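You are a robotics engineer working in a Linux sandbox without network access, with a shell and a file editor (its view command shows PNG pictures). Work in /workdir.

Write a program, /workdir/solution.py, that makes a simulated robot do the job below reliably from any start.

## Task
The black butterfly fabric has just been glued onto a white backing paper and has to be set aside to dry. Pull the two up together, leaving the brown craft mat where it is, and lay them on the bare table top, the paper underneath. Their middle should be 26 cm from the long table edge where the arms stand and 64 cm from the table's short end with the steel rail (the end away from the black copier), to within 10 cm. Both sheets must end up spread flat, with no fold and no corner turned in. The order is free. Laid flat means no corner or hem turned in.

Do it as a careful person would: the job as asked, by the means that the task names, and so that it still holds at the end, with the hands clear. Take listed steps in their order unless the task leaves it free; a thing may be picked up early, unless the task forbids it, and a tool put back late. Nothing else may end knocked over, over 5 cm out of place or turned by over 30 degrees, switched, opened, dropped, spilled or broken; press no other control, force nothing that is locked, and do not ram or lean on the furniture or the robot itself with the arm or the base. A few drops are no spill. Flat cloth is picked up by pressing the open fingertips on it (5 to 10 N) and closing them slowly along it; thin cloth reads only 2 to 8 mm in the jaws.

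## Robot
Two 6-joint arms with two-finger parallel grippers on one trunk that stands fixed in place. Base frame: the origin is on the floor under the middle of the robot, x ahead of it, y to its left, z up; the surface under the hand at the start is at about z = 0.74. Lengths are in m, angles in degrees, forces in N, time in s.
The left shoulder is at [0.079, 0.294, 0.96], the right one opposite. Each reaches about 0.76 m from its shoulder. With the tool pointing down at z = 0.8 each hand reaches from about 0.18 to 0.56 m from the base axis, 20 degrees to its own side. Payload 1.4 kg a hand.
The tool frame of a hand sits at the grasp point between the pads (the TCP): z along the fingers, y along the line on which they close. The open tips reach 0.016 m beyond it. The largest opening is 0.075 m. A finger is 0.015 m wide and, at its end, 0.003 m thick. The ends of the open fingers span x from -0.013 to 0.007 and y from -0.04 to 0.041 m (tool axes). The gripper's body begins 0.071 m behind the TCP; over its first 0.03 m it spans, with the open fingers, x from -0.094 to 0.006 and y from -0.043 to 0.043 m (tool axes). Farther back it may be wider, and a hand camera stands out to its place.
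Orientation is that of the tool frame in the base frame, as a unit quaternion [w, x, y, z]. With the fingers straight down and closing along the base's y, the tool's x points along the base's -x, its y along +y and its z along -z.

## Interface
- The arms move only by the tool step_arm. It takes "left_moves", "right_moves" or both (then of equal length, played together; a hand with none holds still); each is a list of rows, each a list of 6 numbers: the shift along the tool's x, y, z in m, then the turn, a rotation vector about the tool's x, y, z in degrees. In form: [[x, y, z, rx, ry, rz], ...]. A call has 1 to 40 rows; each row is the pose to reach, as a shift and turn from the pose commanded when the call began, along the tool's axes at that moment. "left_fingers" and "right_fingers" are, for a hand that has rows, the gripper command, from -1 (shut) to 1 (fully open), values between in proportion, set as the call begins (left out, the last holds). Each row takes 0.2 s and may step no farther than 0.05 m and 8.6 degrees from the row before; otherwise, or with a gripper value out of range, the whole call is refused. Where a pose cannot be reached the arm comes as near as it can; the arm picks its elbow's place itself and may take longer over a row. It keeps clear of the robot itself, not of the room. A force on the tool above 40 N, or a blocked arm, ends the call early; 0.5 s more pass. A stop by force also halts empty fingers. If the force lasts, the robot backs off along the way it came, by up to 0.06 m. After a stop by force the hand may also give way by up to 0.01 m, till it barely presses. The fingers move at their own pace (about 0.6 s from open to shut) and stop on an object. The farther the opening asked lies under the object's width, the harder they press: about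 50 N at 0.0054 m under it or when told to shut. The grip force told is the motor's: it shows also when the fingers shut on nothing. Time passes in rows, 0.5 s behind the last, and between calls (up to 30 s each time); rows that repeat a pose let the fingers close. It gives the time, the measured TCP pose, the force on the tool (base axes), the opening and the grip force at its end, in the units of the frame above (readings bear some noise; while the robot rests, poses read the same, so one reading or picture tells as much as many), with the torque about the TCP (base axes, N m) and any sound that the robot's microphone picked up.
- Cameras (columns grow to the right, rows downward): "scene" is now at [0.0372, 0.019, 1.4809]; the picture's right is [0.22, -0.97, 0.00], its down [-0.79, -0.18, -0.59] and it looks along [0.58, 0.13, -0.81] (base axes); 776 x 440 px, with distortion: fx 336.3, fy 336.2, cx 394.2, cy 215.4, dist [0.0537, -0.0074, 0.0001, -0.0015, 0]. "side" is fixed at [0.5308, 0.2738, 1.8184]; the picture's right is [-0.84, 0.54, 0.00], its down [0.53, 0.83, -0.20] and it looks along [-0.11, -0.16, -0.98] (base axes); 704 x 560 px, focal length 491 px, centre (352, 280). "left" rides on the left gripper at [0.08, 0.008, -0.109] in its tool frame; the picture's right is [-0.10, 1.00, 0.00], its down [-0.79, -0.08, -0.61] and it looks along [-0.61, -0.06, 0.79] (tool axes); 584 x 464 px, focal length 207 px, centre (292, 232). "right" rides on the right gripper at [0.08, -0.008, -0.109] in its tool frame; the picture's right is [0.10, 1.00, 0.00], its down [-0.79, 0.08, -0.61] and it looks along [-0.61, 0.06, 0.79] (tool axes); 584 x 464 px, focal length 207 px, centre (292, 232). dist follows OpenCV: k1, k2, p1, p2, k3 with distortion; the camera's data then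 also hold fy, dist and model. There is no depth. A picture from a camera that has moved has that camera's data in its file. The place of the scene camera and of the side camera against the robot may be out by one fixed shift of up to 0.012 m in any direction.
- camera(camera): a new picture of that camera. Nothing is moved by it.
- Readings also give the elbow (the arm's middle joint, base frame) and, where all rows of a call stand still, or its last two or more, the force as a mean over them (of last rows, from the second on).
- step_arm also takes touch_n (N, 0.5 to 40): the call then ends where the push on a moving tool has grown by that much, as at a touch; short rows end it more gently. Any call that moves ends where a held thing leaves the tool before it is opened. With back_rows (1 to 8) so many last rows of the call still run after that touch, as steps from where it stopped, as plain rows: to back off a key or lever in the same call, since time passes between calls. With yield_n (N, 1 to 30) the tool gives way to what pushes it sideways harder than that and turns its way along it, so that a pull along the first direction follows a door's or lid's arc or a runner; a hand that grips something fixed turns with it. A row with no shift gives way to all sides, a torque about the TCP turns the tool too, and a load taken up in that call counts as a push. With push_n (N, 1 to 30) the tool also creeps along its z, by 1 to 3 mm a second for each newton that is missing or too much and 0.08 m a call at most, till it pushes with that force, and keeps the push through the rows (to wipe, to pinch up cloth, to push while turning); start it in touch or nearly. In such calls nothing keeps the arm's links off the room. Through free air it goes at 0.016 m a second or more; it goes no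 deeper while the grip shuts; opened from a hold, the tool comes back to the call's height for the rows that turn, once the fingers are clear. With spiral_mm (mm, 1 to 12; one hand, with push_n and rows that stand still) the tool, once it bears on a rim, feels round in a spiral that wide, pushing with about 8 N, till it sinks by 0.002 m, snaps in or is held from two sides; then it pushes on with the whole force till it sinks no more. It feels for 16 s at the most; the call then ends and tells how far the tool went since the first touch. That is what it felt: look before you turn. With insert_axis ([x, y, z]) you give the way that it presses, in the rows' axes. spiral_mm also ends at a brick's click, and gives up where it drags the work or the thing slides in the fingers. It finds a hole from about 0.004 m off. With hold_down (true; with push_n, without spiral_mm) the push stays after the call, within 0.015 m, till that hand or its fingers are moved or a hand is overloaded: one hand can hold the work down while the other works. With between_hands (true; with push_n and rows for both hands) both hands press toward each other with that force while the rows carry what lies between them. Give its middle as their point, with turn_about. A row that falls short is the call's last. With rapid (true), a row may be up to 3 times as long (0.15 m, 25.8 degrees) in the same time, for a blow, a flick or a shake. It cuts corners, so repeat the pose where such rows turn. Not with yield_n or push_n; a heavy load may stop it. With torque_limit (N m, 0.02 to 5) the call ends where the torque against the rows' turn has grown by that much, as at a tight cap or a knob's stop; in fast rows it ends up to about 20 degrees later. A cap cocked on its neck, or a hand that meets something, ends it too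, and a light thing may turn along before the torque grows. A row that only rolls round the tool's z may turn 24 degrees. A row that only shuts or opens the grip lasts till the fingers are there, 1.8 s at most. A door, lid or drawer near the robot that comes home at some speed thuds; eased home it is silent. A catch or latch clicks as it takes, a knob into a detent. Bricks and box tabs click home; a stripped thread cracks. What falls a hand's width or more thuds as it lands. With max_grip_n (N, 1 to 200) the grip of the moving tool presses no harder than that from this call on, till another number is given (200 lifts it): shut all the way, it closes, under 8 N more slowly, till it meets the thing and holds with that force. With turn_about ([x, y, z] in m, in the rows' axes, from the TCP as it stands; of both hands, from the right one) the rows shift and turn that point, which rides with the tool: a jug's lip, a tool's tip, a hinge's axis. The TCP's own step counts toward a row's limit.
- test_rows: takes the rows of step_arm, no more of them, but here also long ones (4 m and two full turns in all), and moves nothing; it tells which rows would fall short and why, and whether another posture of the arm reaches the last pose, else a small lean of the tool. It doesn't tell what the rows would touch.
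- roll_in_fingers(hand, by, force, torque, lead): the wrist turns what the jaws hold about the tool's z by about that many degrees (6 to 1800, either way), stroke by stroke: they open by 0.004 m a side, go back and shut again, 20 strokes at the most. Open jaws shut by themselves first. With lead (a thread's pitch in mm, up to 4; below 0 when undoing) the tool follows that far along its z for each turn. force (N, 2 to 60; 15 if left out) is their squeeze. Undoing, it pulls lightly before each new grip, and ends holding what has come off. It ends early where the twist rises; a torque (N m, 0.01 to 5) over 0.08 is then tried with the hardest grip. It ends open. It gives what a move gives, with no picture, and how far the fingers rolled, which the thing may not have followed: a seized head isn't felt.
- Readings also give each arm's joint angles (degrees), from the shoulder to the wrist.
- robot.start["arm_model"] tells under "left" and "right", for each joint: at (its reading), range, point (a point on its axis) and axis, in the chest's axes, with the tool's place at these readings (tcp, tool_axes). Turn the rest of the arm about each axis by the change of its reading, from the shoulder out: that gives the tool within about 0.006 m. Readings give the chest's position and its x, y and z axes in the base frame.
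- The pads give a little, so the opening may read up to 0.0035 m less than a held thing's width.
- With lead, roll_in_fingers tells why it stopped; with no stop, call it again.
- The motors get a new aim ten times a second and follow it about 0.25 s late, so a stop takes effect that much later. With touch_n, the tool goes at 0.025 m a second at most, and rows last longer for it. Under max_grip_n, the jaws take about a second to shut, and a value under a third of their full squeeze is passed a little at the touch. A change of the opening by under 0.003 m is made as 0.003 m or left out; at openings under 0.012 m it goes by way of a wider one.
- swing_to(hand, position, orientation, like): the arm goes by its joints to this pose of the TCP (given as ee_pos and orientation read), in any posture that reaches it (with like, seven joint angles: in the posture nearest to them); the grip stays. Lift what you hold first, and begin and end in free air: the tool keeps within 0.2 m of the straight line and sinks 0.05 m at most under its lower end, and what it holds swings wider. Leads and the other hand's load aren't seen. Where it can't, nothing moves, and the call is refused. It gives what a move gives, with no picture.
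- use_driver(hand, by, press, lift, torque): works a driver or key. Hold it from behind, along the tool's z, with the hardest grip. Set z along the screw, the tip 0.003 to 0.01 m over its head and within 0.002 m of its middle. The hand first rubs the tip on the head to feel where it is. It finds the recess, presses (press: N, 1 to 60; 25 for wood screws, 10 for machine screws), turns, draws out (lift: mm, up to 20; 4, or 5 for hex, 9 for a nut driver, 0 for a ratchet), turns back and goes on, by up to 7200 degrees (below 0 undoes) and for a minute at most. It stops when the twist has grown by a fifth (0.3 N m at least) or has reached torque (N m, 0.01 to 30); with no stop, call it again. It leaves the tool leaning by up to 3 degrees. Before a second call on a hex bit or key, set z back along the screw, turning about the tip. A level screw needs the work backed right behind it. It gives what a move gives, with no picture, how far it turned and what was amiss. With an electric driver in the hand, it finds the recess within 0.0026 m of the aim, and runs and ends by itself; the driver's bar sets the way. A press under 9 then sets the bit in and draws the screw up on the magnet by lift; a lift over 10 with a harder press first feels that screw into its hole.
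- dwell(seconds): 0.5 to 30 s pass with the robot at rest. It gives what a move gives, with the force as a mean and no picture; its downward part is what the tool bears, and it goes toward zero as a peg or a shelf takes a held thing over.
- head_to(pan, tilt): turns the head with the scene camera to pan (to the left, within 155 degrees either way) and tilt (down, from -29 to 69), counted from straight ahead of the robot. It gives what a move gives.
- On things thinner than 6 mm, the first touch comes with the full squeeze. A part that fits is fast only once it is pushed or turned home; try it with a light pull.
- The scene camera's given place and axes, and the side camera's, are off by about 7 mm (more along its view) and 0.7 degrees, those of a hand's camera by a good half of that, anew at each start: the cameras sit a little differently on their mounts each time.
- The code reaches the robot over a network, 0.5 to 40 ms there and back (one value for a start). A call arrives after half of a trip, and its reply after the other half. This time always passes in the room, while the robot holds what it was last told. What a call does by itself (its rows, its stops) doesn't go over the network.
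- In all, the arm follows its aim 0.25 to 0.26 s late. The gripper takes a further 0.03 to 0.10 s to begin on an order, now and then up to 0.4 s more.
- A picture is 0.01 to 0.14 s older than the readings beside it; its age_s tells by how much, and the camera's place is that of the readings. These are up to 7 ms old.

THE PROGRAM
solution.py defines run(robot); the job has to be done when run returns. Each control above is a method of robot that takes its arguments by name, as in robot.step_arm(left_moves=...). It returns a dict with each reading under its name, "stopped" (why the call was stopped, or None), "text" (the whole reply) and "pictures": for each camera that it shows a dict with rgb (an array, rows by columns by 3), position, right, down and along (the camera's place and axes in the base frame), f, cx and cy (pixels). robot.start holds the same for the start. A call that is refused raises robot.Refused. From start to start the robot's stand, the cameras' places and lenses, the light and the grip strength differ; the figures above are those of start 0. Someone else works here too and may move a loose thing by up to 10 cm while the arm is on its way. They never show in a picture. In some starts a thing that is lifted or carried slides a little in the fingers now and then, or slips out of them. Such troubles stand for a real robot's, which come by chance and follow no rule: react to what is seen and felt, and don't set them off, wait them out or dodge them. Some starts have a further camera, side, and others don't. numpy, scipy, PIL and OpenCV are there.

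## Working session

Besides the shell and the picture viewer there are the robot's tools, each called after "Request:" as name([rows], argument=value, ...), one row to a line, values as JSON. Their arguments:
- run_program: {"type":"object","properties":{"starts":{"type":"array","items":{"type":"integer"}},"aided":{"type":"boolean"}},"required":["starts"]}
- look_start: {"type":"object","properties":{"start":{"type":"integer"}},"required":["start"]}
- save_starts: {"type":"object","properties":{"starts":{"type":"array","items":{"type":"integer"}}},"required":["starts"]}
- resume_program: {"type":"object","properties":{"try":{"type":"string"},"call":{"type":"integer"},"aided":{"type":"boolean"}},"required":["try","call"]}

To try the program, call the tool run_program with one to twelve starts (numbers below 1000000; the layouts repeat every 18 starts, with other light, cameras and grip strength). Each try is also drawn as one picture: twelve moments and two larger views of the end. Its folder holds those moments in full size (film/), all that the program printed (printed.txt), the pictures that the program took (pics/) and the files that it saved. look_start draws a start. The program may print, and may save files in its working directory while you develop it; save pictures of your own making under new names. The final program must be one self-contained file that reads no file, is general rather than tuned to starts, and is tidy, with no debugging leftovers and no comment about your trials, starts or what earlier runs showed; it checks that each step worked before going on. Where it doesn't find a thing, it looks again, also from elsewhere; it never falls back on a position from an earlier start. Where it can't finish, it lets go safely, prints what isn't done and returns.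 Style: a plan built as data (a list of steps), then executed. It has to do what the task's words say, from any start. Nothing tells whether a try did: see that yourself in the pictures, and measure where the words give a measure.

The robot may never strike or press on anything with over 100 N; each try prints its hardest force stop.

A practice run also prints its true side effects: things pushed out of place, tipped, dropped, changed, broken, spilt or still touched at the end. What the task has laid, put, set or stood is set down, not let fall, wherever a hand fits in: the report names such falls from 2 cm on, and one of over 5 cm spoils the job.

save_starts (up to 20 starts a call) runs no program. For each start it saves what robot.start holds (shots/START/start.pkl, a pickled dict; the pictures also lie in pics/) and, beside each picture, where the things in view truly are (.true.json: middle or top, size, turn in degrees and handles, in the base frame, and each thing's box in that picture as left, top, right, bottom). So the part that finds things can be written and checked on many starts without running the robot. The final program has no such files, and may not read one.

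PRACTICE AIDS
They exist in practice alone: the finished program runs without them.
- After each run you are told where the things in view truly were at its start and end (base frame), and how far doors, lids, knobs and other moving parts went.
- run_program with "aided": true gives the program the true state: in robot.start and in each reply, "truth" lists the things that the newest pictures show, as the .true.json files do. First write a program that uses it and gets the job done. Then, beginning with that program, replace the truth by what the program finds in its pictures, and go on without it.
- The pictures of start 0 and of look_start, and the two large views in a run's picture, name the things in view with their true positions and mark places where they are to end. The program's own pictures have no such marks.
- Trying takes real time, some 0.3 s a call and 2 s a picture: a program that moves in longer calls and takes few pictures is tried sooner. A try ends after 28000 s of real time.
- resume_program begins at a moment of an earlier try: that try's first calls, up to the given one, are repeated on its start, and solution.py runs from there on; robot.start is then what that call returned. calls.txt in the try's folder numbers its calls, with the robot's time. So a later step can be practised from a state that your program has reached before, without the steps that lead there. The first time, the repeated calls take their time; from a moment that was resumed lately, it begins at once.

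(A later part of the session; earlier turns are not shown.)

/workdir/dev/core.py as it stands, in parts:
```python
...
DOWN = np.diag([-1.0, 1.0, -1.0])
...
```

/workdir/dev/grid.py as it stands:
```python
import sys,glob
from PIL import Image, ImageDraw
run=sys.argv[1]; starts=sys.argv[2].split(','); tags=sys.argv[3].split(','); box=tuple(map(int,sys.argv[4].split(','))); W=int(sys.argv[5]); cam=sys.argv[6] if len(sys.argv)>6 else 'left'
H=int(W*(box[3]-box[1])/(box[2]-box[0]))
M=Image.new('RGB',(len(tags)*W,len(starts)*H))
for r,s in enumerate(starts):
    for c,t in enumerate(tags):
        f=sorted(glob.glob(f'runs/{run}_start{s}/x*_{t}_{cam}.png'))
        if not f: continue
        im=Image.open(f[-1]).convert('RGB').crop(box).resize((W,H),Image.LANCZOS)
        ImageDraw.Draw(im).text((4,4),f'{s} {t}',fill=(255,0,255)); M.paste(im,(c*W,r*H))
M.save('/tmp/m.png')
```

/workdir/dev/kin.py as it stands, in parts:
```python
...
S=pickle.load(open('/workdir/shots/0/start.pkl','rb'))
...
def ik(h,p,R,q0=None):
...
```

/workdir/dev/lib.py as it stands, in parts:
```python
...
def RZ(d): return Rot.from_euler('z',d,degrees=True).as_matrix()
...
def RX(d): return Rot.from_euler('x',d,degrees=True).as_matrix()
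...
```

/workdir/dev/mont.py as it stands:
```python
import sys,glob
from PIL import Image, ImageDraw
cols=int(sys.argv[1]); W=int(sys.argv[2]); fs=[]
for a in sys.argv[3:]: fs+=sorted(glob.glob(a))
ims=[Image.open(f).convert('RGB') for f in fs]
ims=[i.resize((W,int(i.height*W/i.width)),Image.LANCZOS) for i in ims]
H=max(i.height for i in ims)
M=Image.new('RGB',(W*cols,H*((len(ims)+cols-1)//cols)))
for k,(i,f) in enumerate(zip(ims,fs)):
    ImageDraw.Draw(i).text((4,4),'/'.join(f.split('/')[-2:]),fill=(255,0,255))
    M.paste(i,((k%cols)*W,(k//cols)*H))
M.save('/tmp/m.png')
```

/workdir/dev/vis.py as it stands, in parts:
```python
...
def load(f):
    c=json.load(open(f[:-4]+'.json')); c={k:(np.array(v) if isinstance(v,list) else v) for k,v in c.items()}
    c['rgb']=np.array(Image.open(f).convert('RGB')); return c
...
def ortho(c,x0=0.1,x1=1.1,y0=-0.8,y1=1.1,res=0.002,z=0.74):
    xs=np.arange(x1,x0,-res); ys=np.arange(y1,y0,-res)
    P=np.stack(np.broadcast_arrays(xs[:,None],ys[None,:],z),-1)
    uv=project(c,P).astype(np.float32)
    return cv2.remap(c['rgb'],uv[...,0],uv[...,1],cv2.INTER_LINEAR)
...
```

View /workdir/start0/pics/000_scene.png

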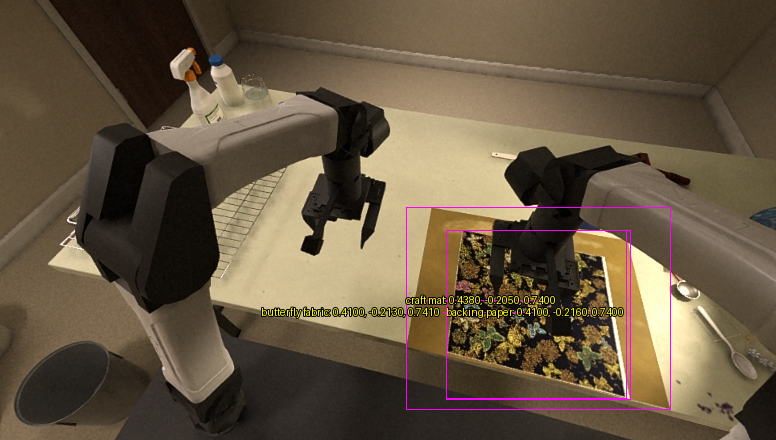

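```bash
cd /workdir && python dev/mont.py 2 640 'runs/014_start0/x00*scene.png' 'runs/014_start0/x01*scene.png' 'runs/014_start1/x00*scene.png' 'runs/014_start1/x01*scene.png' 'runs/014_start5/x00*scene.png' 'runs/014_start5/x01*scene.png'; cat runs/014_start5/printed.txt; cat runs/014_start5/log.txt | cut -c1-260
```

```text
variant 4
park t=2.4 L p=[0.2475,0.5017,1.0018] aim-p=[0.003,-0.002,-0.002] z=[-0.01,0.01,-1.0] F=[-2.9,-3.3,-3.1] M=[0.11,-0.04,0.08] w=0.0751 R p=[0.1967,-0.5019,0.9985] aim-p=[0.003,0.002,0.001] z=[-0.01,-0.01,-1.0] F=[-1.2,3.3,-2.7] M=[-0.11,0.03,-0.05] w=0.0751 
  T end [0.46, -0.216, 0.74] [[0.617,-0.042,0.74],[0.303,-0.042,0.74],[0.303,-0.39,0.74],[0.617,-0.39,0.74]] top 0.74 open 1.0
  T clear [0.46, -0.216, 0.74] [[0.617,-0.042,0.74],[0.303,-0.042,0.74],[0.303,-0.39,0.74],[0.617,-0.39,0.74]] top 0.74 open 1.0
above t=8.8 L p=[0.4613,-0.0766,0.8151] aim-p=[-0.001,0.002,-0.007] z=[0.31,-0.3,-0.9] F=[-10.1,8.2,0.7] M=[-0.05,0.01,0.07] w=0.0 R p=[0.4599,-0.4211,0.8133] aim-p=[0.0,-0.004,-0.007] z=[0.0,0.01,-1.0] F=[-9.1,2.4,0.2] M=[0.0,0.05,0.05] w=0.0 
  T hover [0.46, -0.216, 0.74] [[0.617,-0.042,0.74],[0.303,-0.042,0.74],[0.303,-0.39,0.74],[0.617,-0.39,0.74]] top 0.74 open 1.0
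above t=9.9 L p=[0.4619,-0.0793,0.7735] aim-p=[-0.002,0.004,-0.005] z=[0.31,-0.29,-0.91] F=[0.8,-1.6,3.0] M=[0.04,0.08,0.02] w=0.0 R p=[0.4685,-0.425,0.7686] aim-p=[-0.009,-0.0,-0.003] z=[0.02,0.0,-1.0] F=[-2.4,0.9,1.4] M=[0.0,0.07,0.04] w=0.0 
press t=11.5 L p=[0.4678,-0.0829,0.7594] aim-p=[-0.012,0.012,-0.019] z=[0.34,-0.31,-0.89] F=[4.8,-5.3,5.9] M=[0.01,0.09,0.02] w=0.0 R p=[0.4709,-0.4265,0.7561] aim-p=[-0.011,0.001,-0.035] z=[0.03,-0.0,-1.0] F=[-5.0,1.2,13.2] M=[0.08,-0.07,0.04] w=0.0 
slide t=14.8 L p=[0.4828,0.0871,0.7567] aim-p=[-0.022,0.022,-0.017] z=[0.37,-0.34,-0.87] F=[1.6,-2.7,3.4] M=[-0.02,-0.04,0.07] w=0.0 
unload t=15.7 L p=[0.4831,0.0842,0.7574] aim-p=[-0.0,0.003,-0.001] z=[0.37,-0.35,-0.86] F=[-2.2,0.7,1.6] M=[-0.04,0.06,-0.01] w=0.0 R p=[0.4731,-0.4262,0.7585] aim-p=[-0.002,-0.0,-0.002] z=[0.03,-0.0,-1.0] F=[-8.0,3.1,1.0] M=[0.01,0.01,0.0] w=0.0 
unload t=16.8 L p=[0.481,0.0854,0.8076] aim-p=[0.002,0.002,0.009] z=[0.35,-0.34,-0.87] F=[0.1,0.1,-1.5] M=[-0.03,-0.06,-0.02] w=0.0 R p=[0.4714,-0.4262,0.8066] aim-p=[-0.001,-0.0,0.01] z=[0.02,0.0,-1.0] F=[6.9,-2.7,-2.3] M=[-0.03,0.06,-0.05] w=0.0 
  T slid [0.478, -0.057, 0.74] [[0.641,0.112,0.74],[0.327,0.122,0.74],[0.315,-0.225,0.74],[0.629,-0.235,0.74]] top 0.74 open 1.0
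clear t=20.0 L p=[0.4312,0.2155,0.8472] aim-p=[-0.003,0.002,-0.004] z=[0.41,-0.76,-0.51] F=[2.4,0.5,-0.7] M=[0.08,0.04,0.02] w=0.03 R p=[0.465,-0.2337,0.8591] aim-p=[-0.001,0.001,0.001] z=[-0.0,0.0,-1.0] F=[-1.0,-0.9,-2.1] M=[0.08,-0.02,0.01] w=0.0751 
  T ready [0.478, -0.057, 0.74] [[0.641,0.112,0.74],[0.327,0.122,0.74],[0.315,-0.225,0.74],[0.629,-0.235,0.74]] top 0.74 open 1.0
above t=22.3 L p=[0.4525,0.1715,0.8055] aim-p=[0.001,-0.003,-0.007] z=[0.42,-0.77,-0.49] F=[-2.4,0.8,1.9] M=[0.01,0.03,-0.07] w=0.03 R p=[0.4789,0.0639,0.8079] aim-p=[0.004,0.003,-0.008] z=[0.03,0.49,-0.87] F=[-11.6,-7.4,1.0] M=[-0.09,0.02,0.02] w=0.0751 
above t=23.4 L p=[0.4559,0.165,0.7776] aim-p=[0.0,-0.001,0.001] z=[0.4,-0.77,-0.5] F=[-3.0,0.4,2.6] M=[-0.02,0.04,-0.03] w=0.03 R p=[0.4856,0.0715,0.7715] aim-p=[-0.003,-0.004,-0.003] z=[0.03,0.51,-0.86] F=[-3.7,-1.7,1.7] M=[-0.08,0.02,-0.01] w=0.0751 
  T above [0.478, -0.057, 0.74] [[0.641,0.112,0.74],[0.327,0.122,0.74],[0.315,-0.225,0.74],[0.629,-0.235,0.74]] top 0.74 open 1.0
shift [0.     0.0029 0.0055]
press t=25.9 L p=[0.4587,0.1631,0.7605] aim-p=[-0.002,0.001,-0.009] z=[0.41,-0.78,-0.48] F=[-3.5,1.0,6.1] M=[0.09,0.06,-0.01] w=0.0297 R p=[0.4904,0.0794,0.7535] aim-p=[-0.016,-0.03,-0.043] z=[0.04,0.6,-0.8] F=[4.0,1.4,10.9] M=[0.04,0.39,0.15] w=0.0751 
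press t=27.1 R p=[0.4912,0.0804,0.7531] aim-p=[-0.018,-0.034,-0.051] z=[0.04,0.62,-0.79] F=[3.5,1.2,11.8] M=[0.06,0.45,0.14] w=0.0751 
unloadL t=27.8 L p=[0.4597,0.1631,0.7616] aim-p=[-0.001,-0.0,0.001] z=[0.41,-0.78,-0.48] F=[1.1,0.5,-0.4] M=[0.02,0.05,-0.03] w=0.03 
level t=28.9 R p=[0.4927,0.0796,0.7527] aim-p=[-0.019,-0.033,-0.051] z=[0.03,0.62,-0.79] F=[-5.1,-3.1,10.9] M=[0.11,0.33,0.07] w=0.0751 
level t=30.1 R p=[0.4936,0.0796,0.7518] aim-p=[-0.02,-0.033,-0.05] z=[0.0,0.62,-0.79] F=[-4.3,-2.1,10.3] M=[0.05,0.31,-0.03] w=0.0751 
level t=31.2 R p=[0.4962,0.0799,0.7525] aim-p=[-0.023,-0.033,-0.05] z=[-0.01,0.61,-0.79] F=[-5.1,-3.0,10.4] M=[0.12,-0.09,-0.1] w=0.0751 
level t=32.3 R p=[0.4962,0.0799,0.7525] aim-p=[-0.023,-0.033,-0.05] z=[-0.01,0.61,-0.79] F=[-6.7,-3.3,10.1] M=[0.07,-0.1,-0.09] w=0.0751 
level t=33.4 R p=[0.496,0.0803,0.7523] aim-p=[-0.023,-0.034,-0.05] z=[-0.01,0.61,-0.79] F=[2.2,1.2,10.7] M=[0.04,0.14,0.01] w=0.0751 
level t=34.6 R p=[0.496,0.0802,0.7523] aim-p=[-0.023,-0.034,-0.05] z=[-0.01,0.61,-0.79] F=[2.8,1.4,9.6] M=[-0.01,0.17,0.01] w=0.0751 
level t=35.7 R p=[0.4963,0.08,0.7524] aim-p=[-0.023,-0.033,-0.05] z=[-0.01,0.61,-0.79] F=[-5.9,-2.8,10.4] M=[0.07,-0.03,-0.09] w=0.0751 
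hump t=37.2 R p=[0.4982,0.0808,0.7526] aim-p=[-0.025,-0.034,-0.051] z=[-0.01,0.61,-0.79] F=[-0.6,0.0,9.8] M=[0.06,0.2,0.03] w=0.0643 
  T hump [0.488, -0.043, 0.742] [[0.651,0.122,0.74],[0.344,0.141,0.74],[0.32,-0.206,0.74],[0.634,-0.225,0.74]] top 0.753 open 1.0
  edge hump [0.4923 0.1275 0.7372] -0.1 0.0128 0.72 toe [0.4636 0.1585 0.7377]
aim t=38.3 L p=[0.4742,0.1515,0.7623] aim-p=[0.001,0.001,0.002] z=[0.43,-0.75,-0.5] F=[0.6,1.2,-3.2] M=[-0.02,-0.09,-0.12] w=0.03 
aim t=39.2 L p=[0.4835,0.1412,0.7652] aim-p=[-0.001,-0.0,-0.003] z=[0.43,-0.75,-0.5] F=[-2.2,0.6,2.5] M=[0.0,0.03,-0.05] w=0.03 
  T aim [0.488, -0.043, 0.742] [[0.651,0.122,0.74],[0.344,0.141,0.74],[0.32,-0.206,0.74],[0.634,-0.225,0.74]] top 0.753 open 1.0
  edge aim [0.4953 0.1253 0.7372] -1.4 0.0138 0.77 toe [0.4878 0.138  0.7416]
in t=41.1 L p=[0.501,0.1174,0.7617] aim-p=[-0.001,-0.004,-0.003] z=[0.43,-0.75,-0.49] F=[-4.1,2.1,4.2] M=[-0.02,-0.05,-0.05] w=0.03 
  bite 0.0147 side 0.003 z 0.001
  T in [0.487, -0.043, 0.742] [[0.651,0.122,0.74],[0.344,0.141,0.74],[0.32,-0.206,0.74],[0.634,-0.225,0.74]] top 0.754 open 1.0
freeR t=43.1 R p=[0.5025,0.0876,0.7565] aim-p=[-0.004,-0.007,-0.004] z=[-0.01,0.63,-0.78] F=[2.0,1.1,-0.5] M=[0.03,0.06,0.1] w=0.064 
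freeR t=44.2 R p=[0.5012,0.0661,0.7954] aim-p=[-0.003,-0.005,0.007] z=[-0.0,0.62,-0.79] F=[9.7,7.3,-2.4] M=[0.03,-0.04,-0.05] w=0.064 
  T free [0.488, -0.043, 0.741] [[0.656,0.121,0.745],[0.343,0.14,0.749],[0.321,-0.206,0.74],[0.634,-0.226,0.74]] top 0.754 open 1.0
raise t=46.7 L p=[0.497,0.1139,0.7684] aim-p=[-0.002,0.005,0.004] z=[0.5,-0.82,-0.29] F=[1.4,-0.4,1.2] M=[0.07,0.06,0.01] w=0.03 R p=[0.388,-0.1829,0.9222] aim-p=[-0.004,-0.0,-0.002] z=[0.0,0.01,-1.0] F=[5.3,2.4,0.6] M=[0.07,-0.01,0.07] w=0.064 
  T raised [0.488, -0.043, 0.742] [[0.656,0.12,0.755],[0.343,0.14,0.75],[0.321,-0.206,0.74],[0.634,-0.226,0.74]] top 0.76 open 1.0
close t=48.9 L p=[0.4961,0.1138,0.7676] aim-p=[-0.001,0.005,0.005] z=[0.5,-0.82,-0.29] F=[1.1,-0.2,0.5] M=[0.03,0.01,0.0] w=0.0016 
  T closed [0.488, -0.044, 0.744] [[0.655,0.118,0.763],[0.342,0.137,0.762],[0.321,-0.208,0.74],[0.634,-0.227,0.74]] top 0.773 open 1.0
lift t=51.6 L p=[0.4929,0.1318,0.8968] aim-p=[0.003,-0.003,0.01] z=[0.48,-0.38,-0.79] F=[-1.1,1.1,-3.1] M=[-0.08,-0.09,-0.07] w=0.0016 
  T lift [0.486, 0.04, 0.785] [[0.652,0.156,0.887],[0.341,0.152,0.912],[0.321,-0.105,0.74],[0.634,-0.12,0.74]] top 0.912 open 0.77
carry t=55.8 L p=[0.5632,0.4225,0.7955] aim-p=[-0.0,-0.004,0.002] z=[0.49,-0.75,-0.45] F=[-5.7,-5.5,1.8] M=[0.05,0.06,0.02] w=0.0016 
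  T lower [0.56, 0.273, 0.75] [[0.723,0.435,0.783],[0.412,0.446,0.789],[0.396,0.108,0.74],[0.71,0.095,0.74]] top 0.801 open 0.99
open t=57.8 L p=[0.5634,0.4221,0.7943] aim-p=[-0.0,-0.003,0.003] z=[0.5,-0.75,-0.44] F=[2.2,1.0,-0.6] M=[0.1,0.05,0.01] w=0.0175 
  T open [0.561, 0.273, 0.747] [[0.724,0.435,0.781],[0.412,0.45,0.776],[0.396,0.108,0.74],[0.71,0.094,0.74]] top 0.794 open 0.99
down t=59.5 L p=[0.562,0.4277,0.7623] aim-p=[0.005,0.002,0.005] z=[0.43,-0.58,-0.69] F=[-5.7,-3.4,0.3] M=[-0.05,-0.09,-0.06] w=0.0175 
  T down [0.558, 0.271, 0.742] [[0.718,0.442,0.752],[0.404,0.444,0.763],[0.399,0.1,0.74],[0.713,0.095,0.74]] top 0.765 open 1.0
out t=61.2 L p=[0.5445,0.453,0.7752] aim-p=[0.0,0.005,0.004] z=[0.43,-0.56,-0.71] F=[1.8,1.1,-1.6] M=[-0.07,-0.02,0.06] w=0.0175 
  T out [0.558, 0.271, 0.74] [[0.717,0.443,0.74],[0.404,0.447,0.74],[0.399,0.1,0.74],[0.713,0.096,0.74]] top 0.745 open 1.0
park t=62.7 L p=[0.5198,0.4676,0.8548] aim-p=[-0.0,0.0,0.002] z=[0.42,-0.56,-0.71] F=[9.7,7.4,-1.6] M=[0.04,0.0,0.05] w=0.0175 
park t=64.8 L p=[0.2516,0.5019,1.0032] aim-p=[-0.002,-0.002,-0.003] z=[0.03,0.01,-1.0] F=[3.7,1.9,2.4] M=[0.01,-0.03,0.09] w=0.0175 R p=[0.1959,-0.5001,1.0042] aim-p=[0.004,0.0,-0.004] z=[-0.0,-0.01,-1.0] F=[-3.0,4.9,-4.4] M=[-0.06,0.04,-0.07] w=0.064 
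  T final [0.558, 0.271, 0.74] [[0.717,0.443,0.74],[0.404,0.447,0.74],[0.399,0.1,0.74],[0.713,0.096,0.74]] top 0.745 open 1.0
```

View /tmp/m.png

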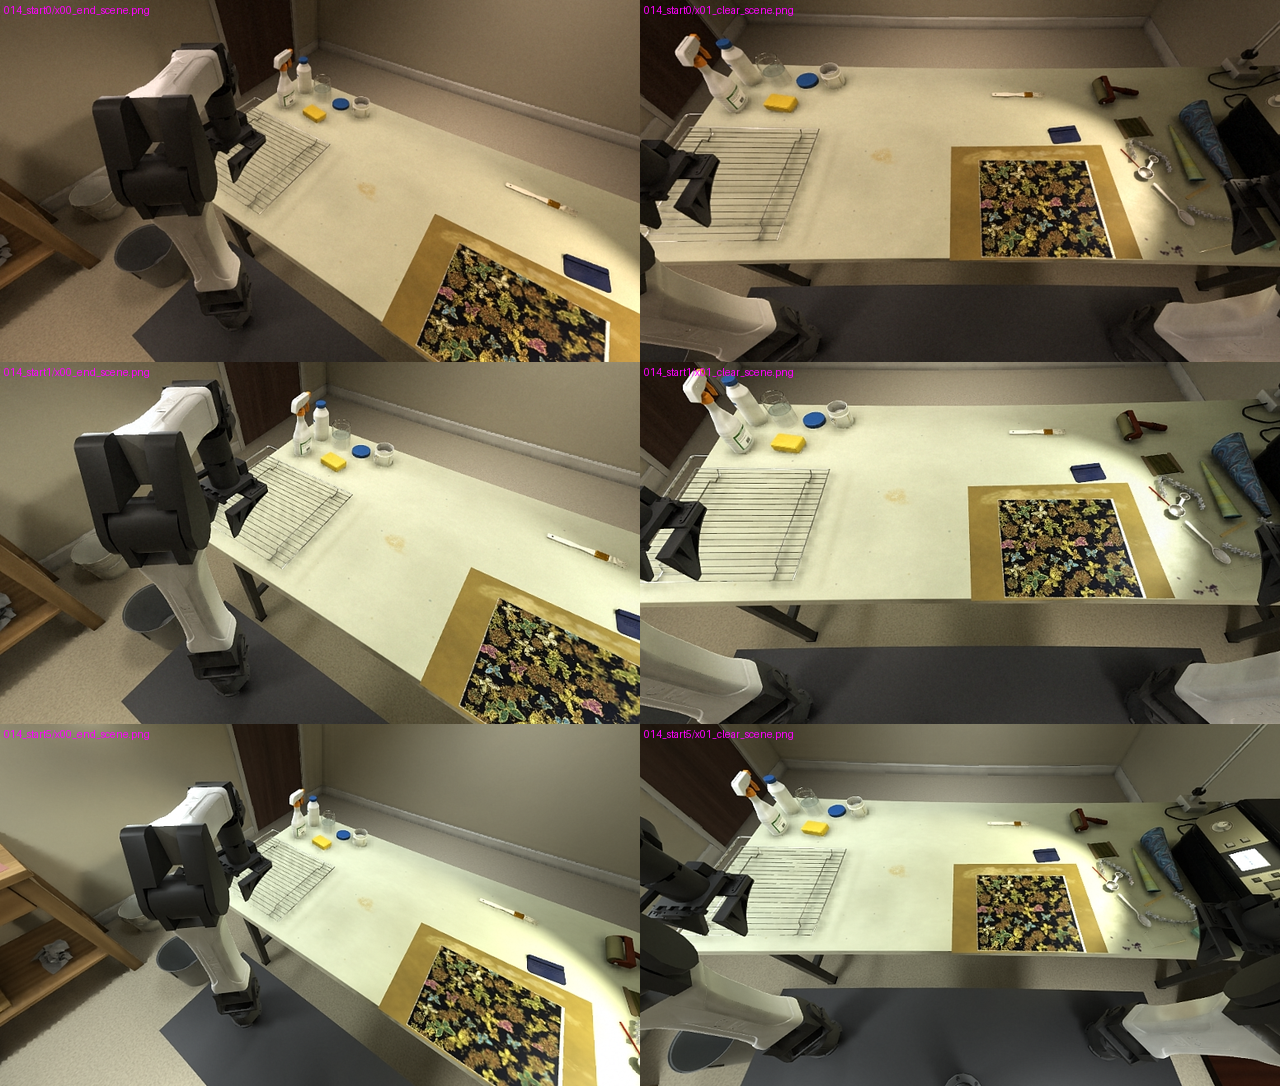

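```bash
cd /workdir && cat dev/kin.py dev/k3.py; python - <<'E'
import pickle
s=pickle.load(open('shots/0/start.pkl','rb'))
for j in s['arm_model']['left']['joints']: print(j)
print({k:v for k,v in s['arm_model']['left'].items() if k!='joints'})
E
```

```text
import numpy as np, pickle
from scipy.spatial.transform import Rotation as Rot
from scipy.optimize import least_squares
from lib import *
S=pickle.load(open('/workdir/shots/0/start.pkl','rb'))
CH=np.array(S['chest position'])
J=[0,1,3,4,5,6]
def fk(h,q,allp=False):
    m=S['arm_model'][h]; R=np.eye(3); t=np.zeros(3); pts=[]
    for k,j in enumerate(J):
        a=np.array(m['axis'][j]); p=np.array(m['point'][j])
        pts.append(R@p+t+CH)
        r=Rot.from_rotvec(a/np.linalg.norm(a)*np.radians(q[k]-m['at'][j])).as_matrix()
        t=t+R@(p-r@p); R=R@r
    P=R@np.array(m['tcp'])+t+CH; O=R@np.array(m['tool_axes']).T
    return (P,O,pts) if allp else (P,O)
def ik(h,p,R,q0=None):
    m=S['arm_model'][h]; rng=np.array(m['range'])[J]
    def res(q):
        P,O=fk(h,q); return np.r_[(P-p)*100,Rot.from_matrix(O.T@R).as_rotvec()*20]
    best=None
    for s in ([q0] if q0 is not None else [np.array(m['at'])[J],[0,60,80,-30,90,0],[0,40,120,-60,90,0]]):
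        r=least_squares(res,np.clip(s,rng[:,0]+.1,rng[:,1]-.1),bounds=(rng[:,0],rng[:,1]))
        if best is None or r.cost<best.cost: best=r
        if r.cost<1e-4: break
    return best.x, np.sqrt(2*best.cost)
if __name__=='__main__':
    print(fk('right',[26.9,50.0,82.2,48.2,90.0,27.1]))
    for tilt in (0,20,40,60,80,90):
        ok=[]
        for r in np.arange(0.05,0.8,0.02):
            q,e=ik('right',np.array([0.06+r,-0.3,0.757]),RY(-tilt)@DOWN)
            if e<0.05: ok.append((round(r,2),q.round().tolist()))
        print(tilt,ok[0],ok[-1])
from kin import *
B=np.array([[-1.,0,0],[0,0,-1],[0,-1,0]]).T
def M(th,al): return RX(th)@RZ(al)@B
def L(th,al): return RZ(al)@RX(th)@B
def tab(name,p,Rs):
    out=[]
    for k,R in Rs:
        best=None
        for q0 in ([0,60,80,40,40,60],[0,60,80,40,140,-60],[20,60,80,60,140,60],[20,60,80,60,40,-60]):
            q,e=ik('left',np.array(p),R,q0)
            if best is None or e<best[1]: best=(q,e)
            if e<0.05: break
        q,e=best
        out.append(f"{k}:{q.round().astype(int).tolist() if e<0.05 else 'x%.1f'%e}")
    print(name,p,' '.join(out).replace(', ',','))
A=(0,10,20,30,40)
for p in ((0.42,0.12,0.76),(0.47,0.07,0.76),(0.47,0.12,0.76),(0.39,0.19,0.76)): tab('pick25',p,[(a,L(25,a)) for a in A])
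for p in ((0.45,0.2,0.87),(0.52,0.35,0.87)): tab('lift48',p,[(a,M(48,a)) for a in A])
for p in ((0.48,0.41,0.78),(0.51,0.41,0.78),(0.53,0.41,0.78),(0.56,0.41,0.78),(0.56,0.36,0.78)): tab('rel25',p,[(a,M(25,a)) for a in A])
for p in ((0.51,0.42,0.77),(0.56,0.42,0.77),(0.50,0.47,0.82),(0.54,0.47,0.82)): tab('rel45',p,[(a,M(45,a)) for a in A])Traceback (most recent call last):
  File "<stdin>", line 3, in <module>
KeyError: 'joints'
```

```bash
cd /workdir/dev && cat > k4.py <<'E'
from kin import *
m=S['arm_model']['left']; print(np.array(m['range'])[J].tolist(), np.array(m['point'])[J].round(3).tolist(), m['tcp'])
B=np.array([[-1.,0,0],[0,0,-1],[0,-1,0]]).T
F=B@RZ(180)
def L(th,al,B): return RZ(al)@RX(th)@B
def tab(name,p,Rs):
    out=[]
    for k,R in Rs:
        best=None
        for q0 in ([0,60,80,40,40,60],[0,60,80,40,140,-60],[20,60,80,60,140,60],[20,60,80,60,40,-60]):
            q,e=ik('left',np.array(p),R,q0)
            if best is None or e<best[1]: best=(q,e)
            if e<0.05: break
        q,e=best
        out.append(f"{k}:{q.round().astype(int).tolist() if e<0.05 else 'x%.1f'%e}")
    print(name,p,' '.join(out).replace(', ',','))
A=(0,10,20,30)
for nm,b in (('std',B),('flip',F)):
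    for p in ((0.43,0.12,0.76),(0.49,0.07,0.76),(0.49,0.17,0.76)): tab(nm+' pick30',p,[(a,L(30,a,b)) for a in A])
    for p in ((0.51,0.42,0.78),(0.56,0.42,0.78)): tab(nm+' rel30',p,[(a,L(30,a,b)) for a in A])
for p,a in (((0.08,0.58,1.0),0),((0.08,0.58,1.0),60),((0.15,0.56,1.0),45)): tab('park',p,[(a,RZ(a)@DOWN)])
E
python k4.py
```

```text
[[-148.0, 173.0], [-88.0, 118.0], [2.0, 175.0], [-88.0, 88.0], [2.0, 178.0], [-118.0, 118.0]] [[0.06, 0.3, -0.041], [0.079, 0.294, 0.0], [0.15, 0.27, 0.253], [0.389, 0.191, 0.232], [0.427, 0.178, 0.158], [0.389, 0.191, 0.122]] [0.346, 0.1914, -0.0089]
std pick30 (0.43, 0.12, 0.76) 0:[5,56,97,19,30,10] 10:[4,51,110,-5,33,27] 20:[5,49,121,-26,38,43] 30:[6,48,130,-43,45,55]
std pick30 (0.49, 0.07, 0.76) 0:[10,66,76,21,32,20] 10:[10,60,92,-2,36,36] 20:[11,56,104,-21,42,50] 30:[12,54,113,-36,50,61]
std pick30 (0.49, 0.17, 0.76) 0:[-2,69,68,46,30,-3] 10:[-2,61,87,20,31,15] 20:[-3,55,102,-4,34,32] 30:[-2,52,113,-24,40,46]
std rel30 (0.51, 0.42, 0.78) 0:x4.9 10:x2.7 20:x0.4 30:[-33,72,57,56,30,-5]
std rel30 (0.56, 0.42, 0.78) 0:x7.0 10:x4.8 20:x2.5 30:[-30,93,14,73,30,1]
flip pick30 (0.43, 0.12, 0.76) 0:x7.4 10:x4.8 20:x2.1 30:[17,47,147,-65,53,-115]
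flip pick30 (0.49, 0.07, 0.76) 0:x6.3 10:x3.7 20:x1.1 30:[22,50,130,-53,58,-112]
flip pick30 (0.49, 0.17, 0.76) 0:x7.9 10:x6.9 20:x4.3 30:x1.6
flip rel30 (0.51, 0.42, 0.78) 0:x4.9 10:x5.4 20:x6.5 30:x8.0
flip rel30 (0.56, 0.42, 0.78) 0:x7.5 10:x7.8 20:x8.6 30:x8.9
park (0.08, 0.58, 1.0) 0:[-77,3,97,80,90,-77]
park (0.08, 0.58, 1.0) 60:[-82,11,88,81,90,-22]
park (0.15, 0.56, 1.0) 45:[-67,10,90,81,90,-22]
```

```bash
cd /workdir && for s in 0 1 2 9; do echo == $s; grep -E "^  T (hump|in|free|raised|closed|lift|lower|open|down|out|final)" runs/014_start$s/log.txt | python -c "
import sys,re
for l in sys.stdin:
    t=l.split()[1]; C=eval(re.search(r'\[\[.*\]\]',l).group(0)); print(t,[round((c[2]-.74)*1000) for c in C[:2]],round((float(l.split('top')[1].split()[0])-.74)*1000),end=' | ')
print()"; grep -E "^(raise|close|carry|down|out)" runs/014_start$s/log.txt | cut -c1-130; done; python - <<'E'
import json,glob
t=json.load(open(glob.glob('/workdir/runs/014_start9/x*_final_scene.json')[0]))['truth']
for x in t:
    if x['name'] in('backing paper','butterfly fabric'): print(x)
print([x['name'] for x in t])
E
```

```text
== 0
hump [0, 0] 18 | in [0, 0] 19 | free [9, 11] 19 | raised [11, 11] 20 | closed [23, 25] 34 | lift [120, 113] 126 | lower [48, 52] 65 | open [43, 42] 58 | down [13, 28] 29 | out [9, 14] 20 | final [0, 0] 8 | 
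raise t=41.8 L p=[0.4446,0.1124,0.7707] aim-p=[0.006,0.008,0.008] z=[0.31,-0.9,-0.3] F=[0.9,0.1,2.6] M=[0.07,0.06,0.02] w=0.03 R p
close t=43.9 L p=[0.4456,0.1127,0.7711] aim-p=[0.005,0.007,0.008] z=[0.32,-0.9,-0.3] F=[1.4,0.0,2.0] M=[0.05,0.04,0.01] w=0.0018 
carry t=50.3 L p=[0.5072,0.4204,0.8007] aim-p=[0.002,-0.001,0.003] z=[0.49,-0.75,-0.44] F=[-2.7,-4.5,1.8] M=[0.11,0.04,-0.01] w=0.
down t=54.1 L p=[0.5073,0.4254,0.7661] aim-p=[0.004,0.003,0.008] z=[0.43,-0.57,-0.7] F=[-2.6,-1.5,0.7] M=[-0.03,-0.04,0.02] w=0.01
out t=55.8 L p=[0.4883,0.4524,0.7828] aim-p=[0.001,0.004,0.003] z=[0.42,-0.56,-0.71] F=[-2.8,-3.4,-0.5] M=[-0.03,-0.01,0.06] w=0.0
== 1
hump [0, 0] 12 | hump [0, 0] 17 | in [15, 0] 16 | free [5, 5] 13 | raised [4, 4] 13 | closed [17, 17] 25 | lift [97, 110] 111 | lower [53, 50] 64 | open [46, 41] 57 | down [17, 34] 35 | out [8, 14] 19 | final [0, 0] 9 | 
raise t=40.0 L p=[0.4943,0.0422,0.7726] aim-p=[0.007,0.007,0.01] z=[0.46,-0.83,-0.31] F=[0.1,1.1,1.8] M=[0.05,0.02,0.05] w=0.03 R 
close t=42.1 L p=[0.4939,0.0421,0.7706] aim-p=[0.007,0.007,0.012] z=[0.46,-0.83,-0.3] F=[0.6,0.7,1.3] M=[0.02,0.02,0.06] w=0.0017 
carry t=48.2 L p=[0.5531,0.3673,0.7997] aim-p=[0.003,0.002,0.005] z=[0.48,-0.75,-0.45] F=[-4.5,-4.8,1.5] M=[0.1,0.03,0.04] w=0.001
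down t=52.3 L p=[0.5581,0.3766,0.7769] aim-p=[-0.001,-0.002,-0.002] z=[0.44,-0.57,-0.69] F=[-10.4,-6.1,2.6] M=[-0.04,-0.1,-0.04] w
out t=54.0 L p=[0.5332,0.3969,0.7744] aim-p=[0.001,0.006,0.012] z=[0.41,-0.57,-0.71] F=[2.7,1.3,-3.0] M=[-0.01,-0.08,0.03] w=0.017
== 2
hump [0, 0] 18 | hump [0, 0] 24 | in [0, 0] 24 | free [1, 0] 14 | raised [7, 1] 23 | closed [26, 18] 36 | lift [138, 91] 138 | lower [68, 44] 75 | open [51, 43] 65 | down [14, 11] 27 | out [0, 0] 12 | final [0, 0] 12 | 
raise t=42.5 L p=[0.4953,0.1113,0.771] aim-p=[0.012,0.006,0.015] z=[0.27,-0.88,-0.38] F=[0.2,-0.1,-1.4] M=[0.06,0.01,0.1] w=0.0299
close t=44.6 L p=[0.4948,0.1108,0.771] aim-p=[0.012,0.007,0.015] z=[0.27,-0.88,-0.38] F=[2.5,-0.5,-0.2] M=[0.05,0.04,0.04] w=0.001
carry t=50.9 L p=[0.5665,0.4181,0.8057] aim-p=[-0.004,0.001,-0.008] z=[0.5,-0.75,-0.43] F=[-5.7,-6.3,2.4] M=[0.1,0.05,0.01] w=0.00
down t=55.6 L p=[0.5685,0.4248,0.7666] aim-p=[0.002,0.001,0.0] z=[0.44,-0.57,-0.69] F=[-8.2,-5.8,2.1] M=[-0.03,-0.1,-0.05] w=0.017
out t=57.4 L p=[0.5449,0.447,0.7693] aim-p=[0.004,0.006,0.01] z=[0.42,-0.57,-0.71] F=[4.7,4.0,-3.4] M=[-0.09,-0.05,0.0] w=0.0177 
== 9
hump [0, 1] 14 | in [0, 0] 19 | free [3, 6] 19 | raised [10, 9] 22 | closed [18, 28] 36 | lift [105, 120] 125 | lower [42, 52] 64 | open [43, 48] 58 | down [10, 24] 29 | out [1, 4] 17 | final [1, 4] 17 | 
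raise t=39.4 L p=[0.4498,0.1117,0.7666] aim-p=[0.002,0.005,0.006] z=[0.41,-0.86,-0.29] F=[-1.0,0.2,4.5] M=[0.04,0.06,-0.03] w=0.02
close t=42.7 L p=[0.449,0.1121,0.7662] aim-p=[0.003,0.004,0.006] z=[0.41,-0.86,-0.29] F=[0.0,-0.9,0.1] M=[0.01,0.01,0.01] w=0.0018
carry t=49.1 L p=[0.5146,0.4207,0.7972] aim-p=[0.002,-0.002,0.001] z=[0.5,-0.75,-0.44] F=[-4.6,-6.2,1.8] M=[0.1,0.05,0.04] w=0.001
down t=52.8 L p=[0.5146,0.4246,0.7621] aim-p=[0.003,0.003,0.006] z=[0.43,-0.58,-0.69] F=[-1.1,-0.6,-0.3] M=[0.13,-0.1,0.0] w=0.017
out t=54.5 L p=[0.4962,0.4525,0.7761] aim-p=[-0.0,0.003,0.004] z=[0.43,-0.55,-0.71] F=[2.5,1.5,-1.9] M=[-0.08,-0.06,0.03] w=0.0179
{'name': 'backing paper', 'centre': [0.515, 0.271, 0.741], 'corners': [[0.364, 0.092, 0.74], [0.678, 0.102, 0.74], [0.665, 0.45, 0.741], [0.353, 0.44, 0.744]], 'top_z': 0.757, 'own_corners': [[0.665, 0.45, 0.741], [0.353, 0.44, 0.744], [0.364, 0.092, 0.74], [0.678, 0.102, 0.74]], 'lies_open': 1.0}
{'name': 'butterfly fabric', 'centre': [0.515, 0.273, 0.742], 'corners': [[0.364, 0.098, 0.741], [0.677, 0.108, 0.741], [0.665, 0.45, 0.742], [0.353, 0.439, 0.744]], 'top_z': 0.757, 'own_corners': [[0.665, 0.45, 0.742], [0.353, 0.439, 0.744], [0.364, 0.098, 0.741], [0.677, 0.108, 0.741]], 'lies_open': 1.0}
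['backing paper', 'craft table gluing end', 'butterfly fabric', 'long acrylic block', 'plastic spoon', 'lace daisy', 'lace daisy', 'lace daisy', 'lace daisy', 'lace daisy', 'square acrylic block', 'drying rack', 'dabbing sponge', 'craft stick', 'measuring spoon', 'copy button']
```

```bash
cd /workdir && python dev/grid.py 014 5,9 in,free,raised,closed,lift,lower 120,120,520,420 250 left
```

```text
(no output)
```

View /tmp/m.png

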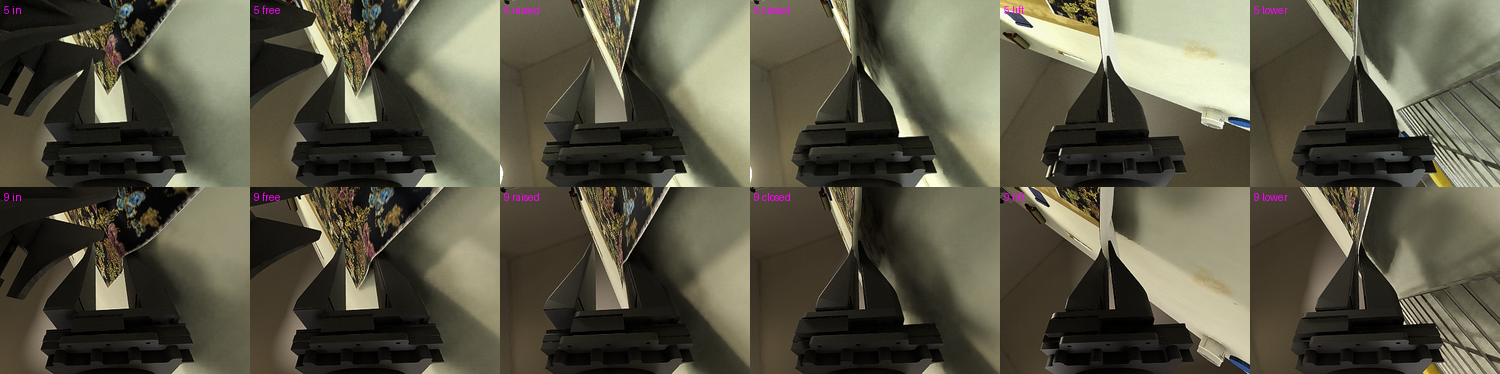

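```bash
cd /workdir && python - <<'E'
import sys; sys.path.insert(0,'dev')
import vis,numpy as np
from PIL import Image
A=[vis.ortho(vis.load(f),0.05,1.15,-0.8,1.2,0.003) for f in ['runs/014_start0/x01_clear_scene.png','runs/014_start0/x00_end_scene.png','runs/014_start2/x01_clear_scene.png','runs/014_start5/x17_final_side.png']]
Image.fromarray(np.vstack([np.hstack(A[:2]),np.hstack(A[2:])])).save('/tmp/m.png')
E
```

```text
(no output)
```

View /tmp/m.png

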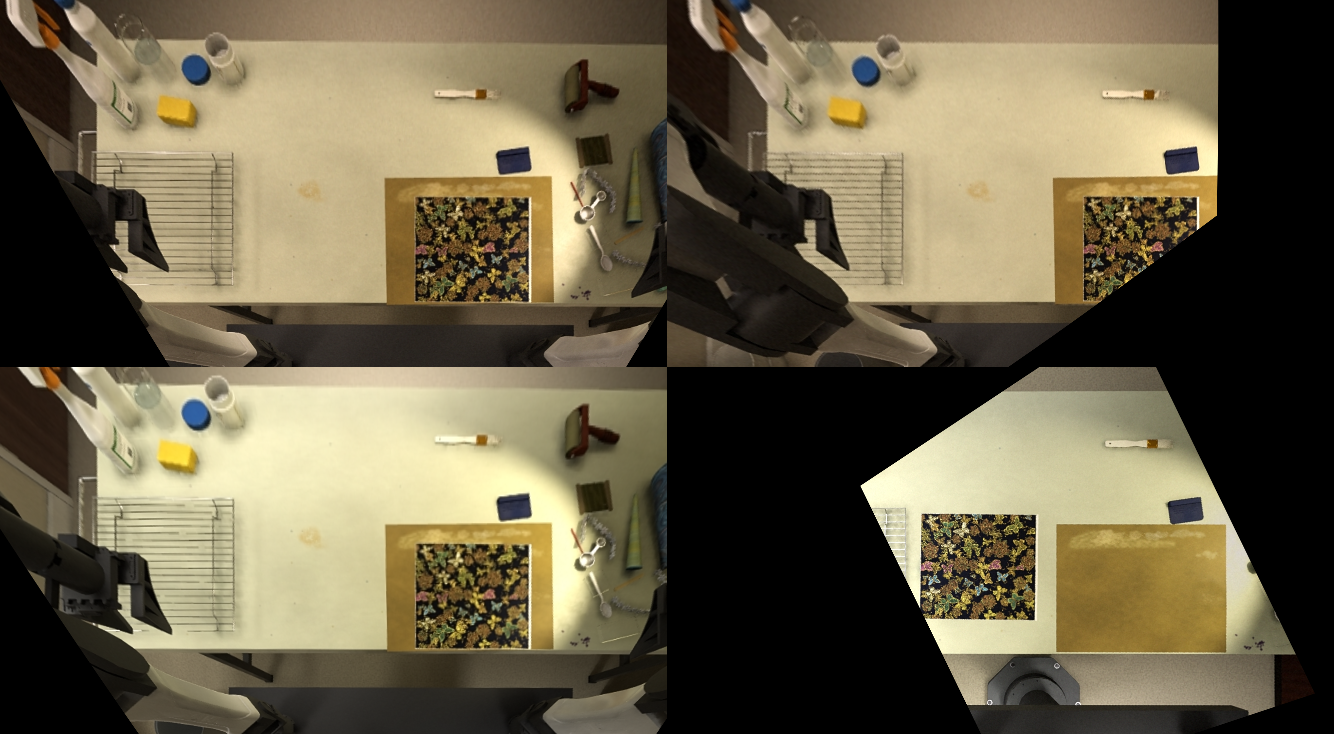

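```bash
cd /workdir && python - <<'E'
import numpy as np
from scipy.optimize import minimize
c=0.114; L=0.333; N=30; ds=L/N
def solve(h,pitch=None,th0=None):
    # th: slope of each segment going from the clamp to the free end (positive = descending)
    def z(th): return h-np.cumsum(np.sin(th))*ds
    def E(th):
        e=0.5*c**3*np.sum(np.diff(th)**2)/ds+np.sum(z(th)+0.5*np.sin(th)*ds)*ds
        if pitch is not None: e+=c**3*(th[0]-pitch)**2/ds
        return e*100
    r=minimize(E,th0,constraints=dict(type='ineq',fun=lambda th:z(th)*10),method='SLSQP',options=dict(maxiter=500,ftol=1e-12))
    th=r.x; return th,np.sum(np.cos(th))*ds,z(th)[-1]
th=np.full(N,0.1)
for h in (0.033,0.06,0.09,0.12,0.16,0.2,0.24,0.27,0.3,0.315,0.325,0.35):
    th,ext,ze=solve(h,None,th); s=f'h {h} free pitch {np.degrees(th[0]):.0f} extent {ext:.3f} endslope {np.degrees(th[-1]):.0f}'
    for p in (55,65):
        if np.degrees(th[0])>p:
            t2,e2,z2=solve(h,np.radians(p),th); s+=f' | clamp{p}: extent {e2:.3f} endslope {np.degrees(t2[-1]):.0f} endz {z2:.3f}'
    print(s)
E
```

```text
h 0.033 free pitch 20 extent 0.329 endslope -0
h 0.06 free pitch 32 extent 0.320 endslope -0
h 0.09 free pitch 43 extent 0.307 endslope -0
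h 0.12 free pitch 53 extent 0.290 endslope 0
h 0.16 free pitch 64 extent 0.261 endslope -0 | clamp55: extent 0.266 endslope 0 endz 0.000
h 0.2 free pitch 72 extent 0.229 endslope 4 | clamp55: extent 0.245 endslope 9 endz 0.000 | clamp65: extent 0.236 endslope 6 endz 0.000
h 0.24 free pitch 76 extent 0.200 endslope 18 | clamp55: extent 0.217 endslope 24 endz 0.000 | clamp65: extent 0.210 endslope 21 endz -0.000
h 0.27 free pitch 79 extent 0.169 endslope 31 | clamp55: extent 0.187 endslope 38 endz 0.000 | clamp65: extent 0.181 endslope 35 endz 0.000
h 0.3 free pitch 83 extent 0.126 endslope 47 | clamp55: extent 0.142 endslope 57 endz 0.000 | clamp65: extent 0.139 endslope 53 endz 0.000
h 0.315 free pitch 85 extent 0.094 endslope 59 | clamp55: extent 0.105 endslope 70 endz 0.000 | clamp65: extent 0.106 endslope 65 endz 0.000
h 0.325 free pitch 87 extent 0.063 endslope 69 | clamp55: extent 0.058 endslope 85 endz 0.000 | clamp65: extent 0.070 endslope 78 endz 0.000
h 0.35 free pitch 90 extent 0.000 endslope 90 | clamp55: extent 0.053 endslope 86 endz 0.024 | clamp65: extent 0.038 endslope 88 endz 0.021
```

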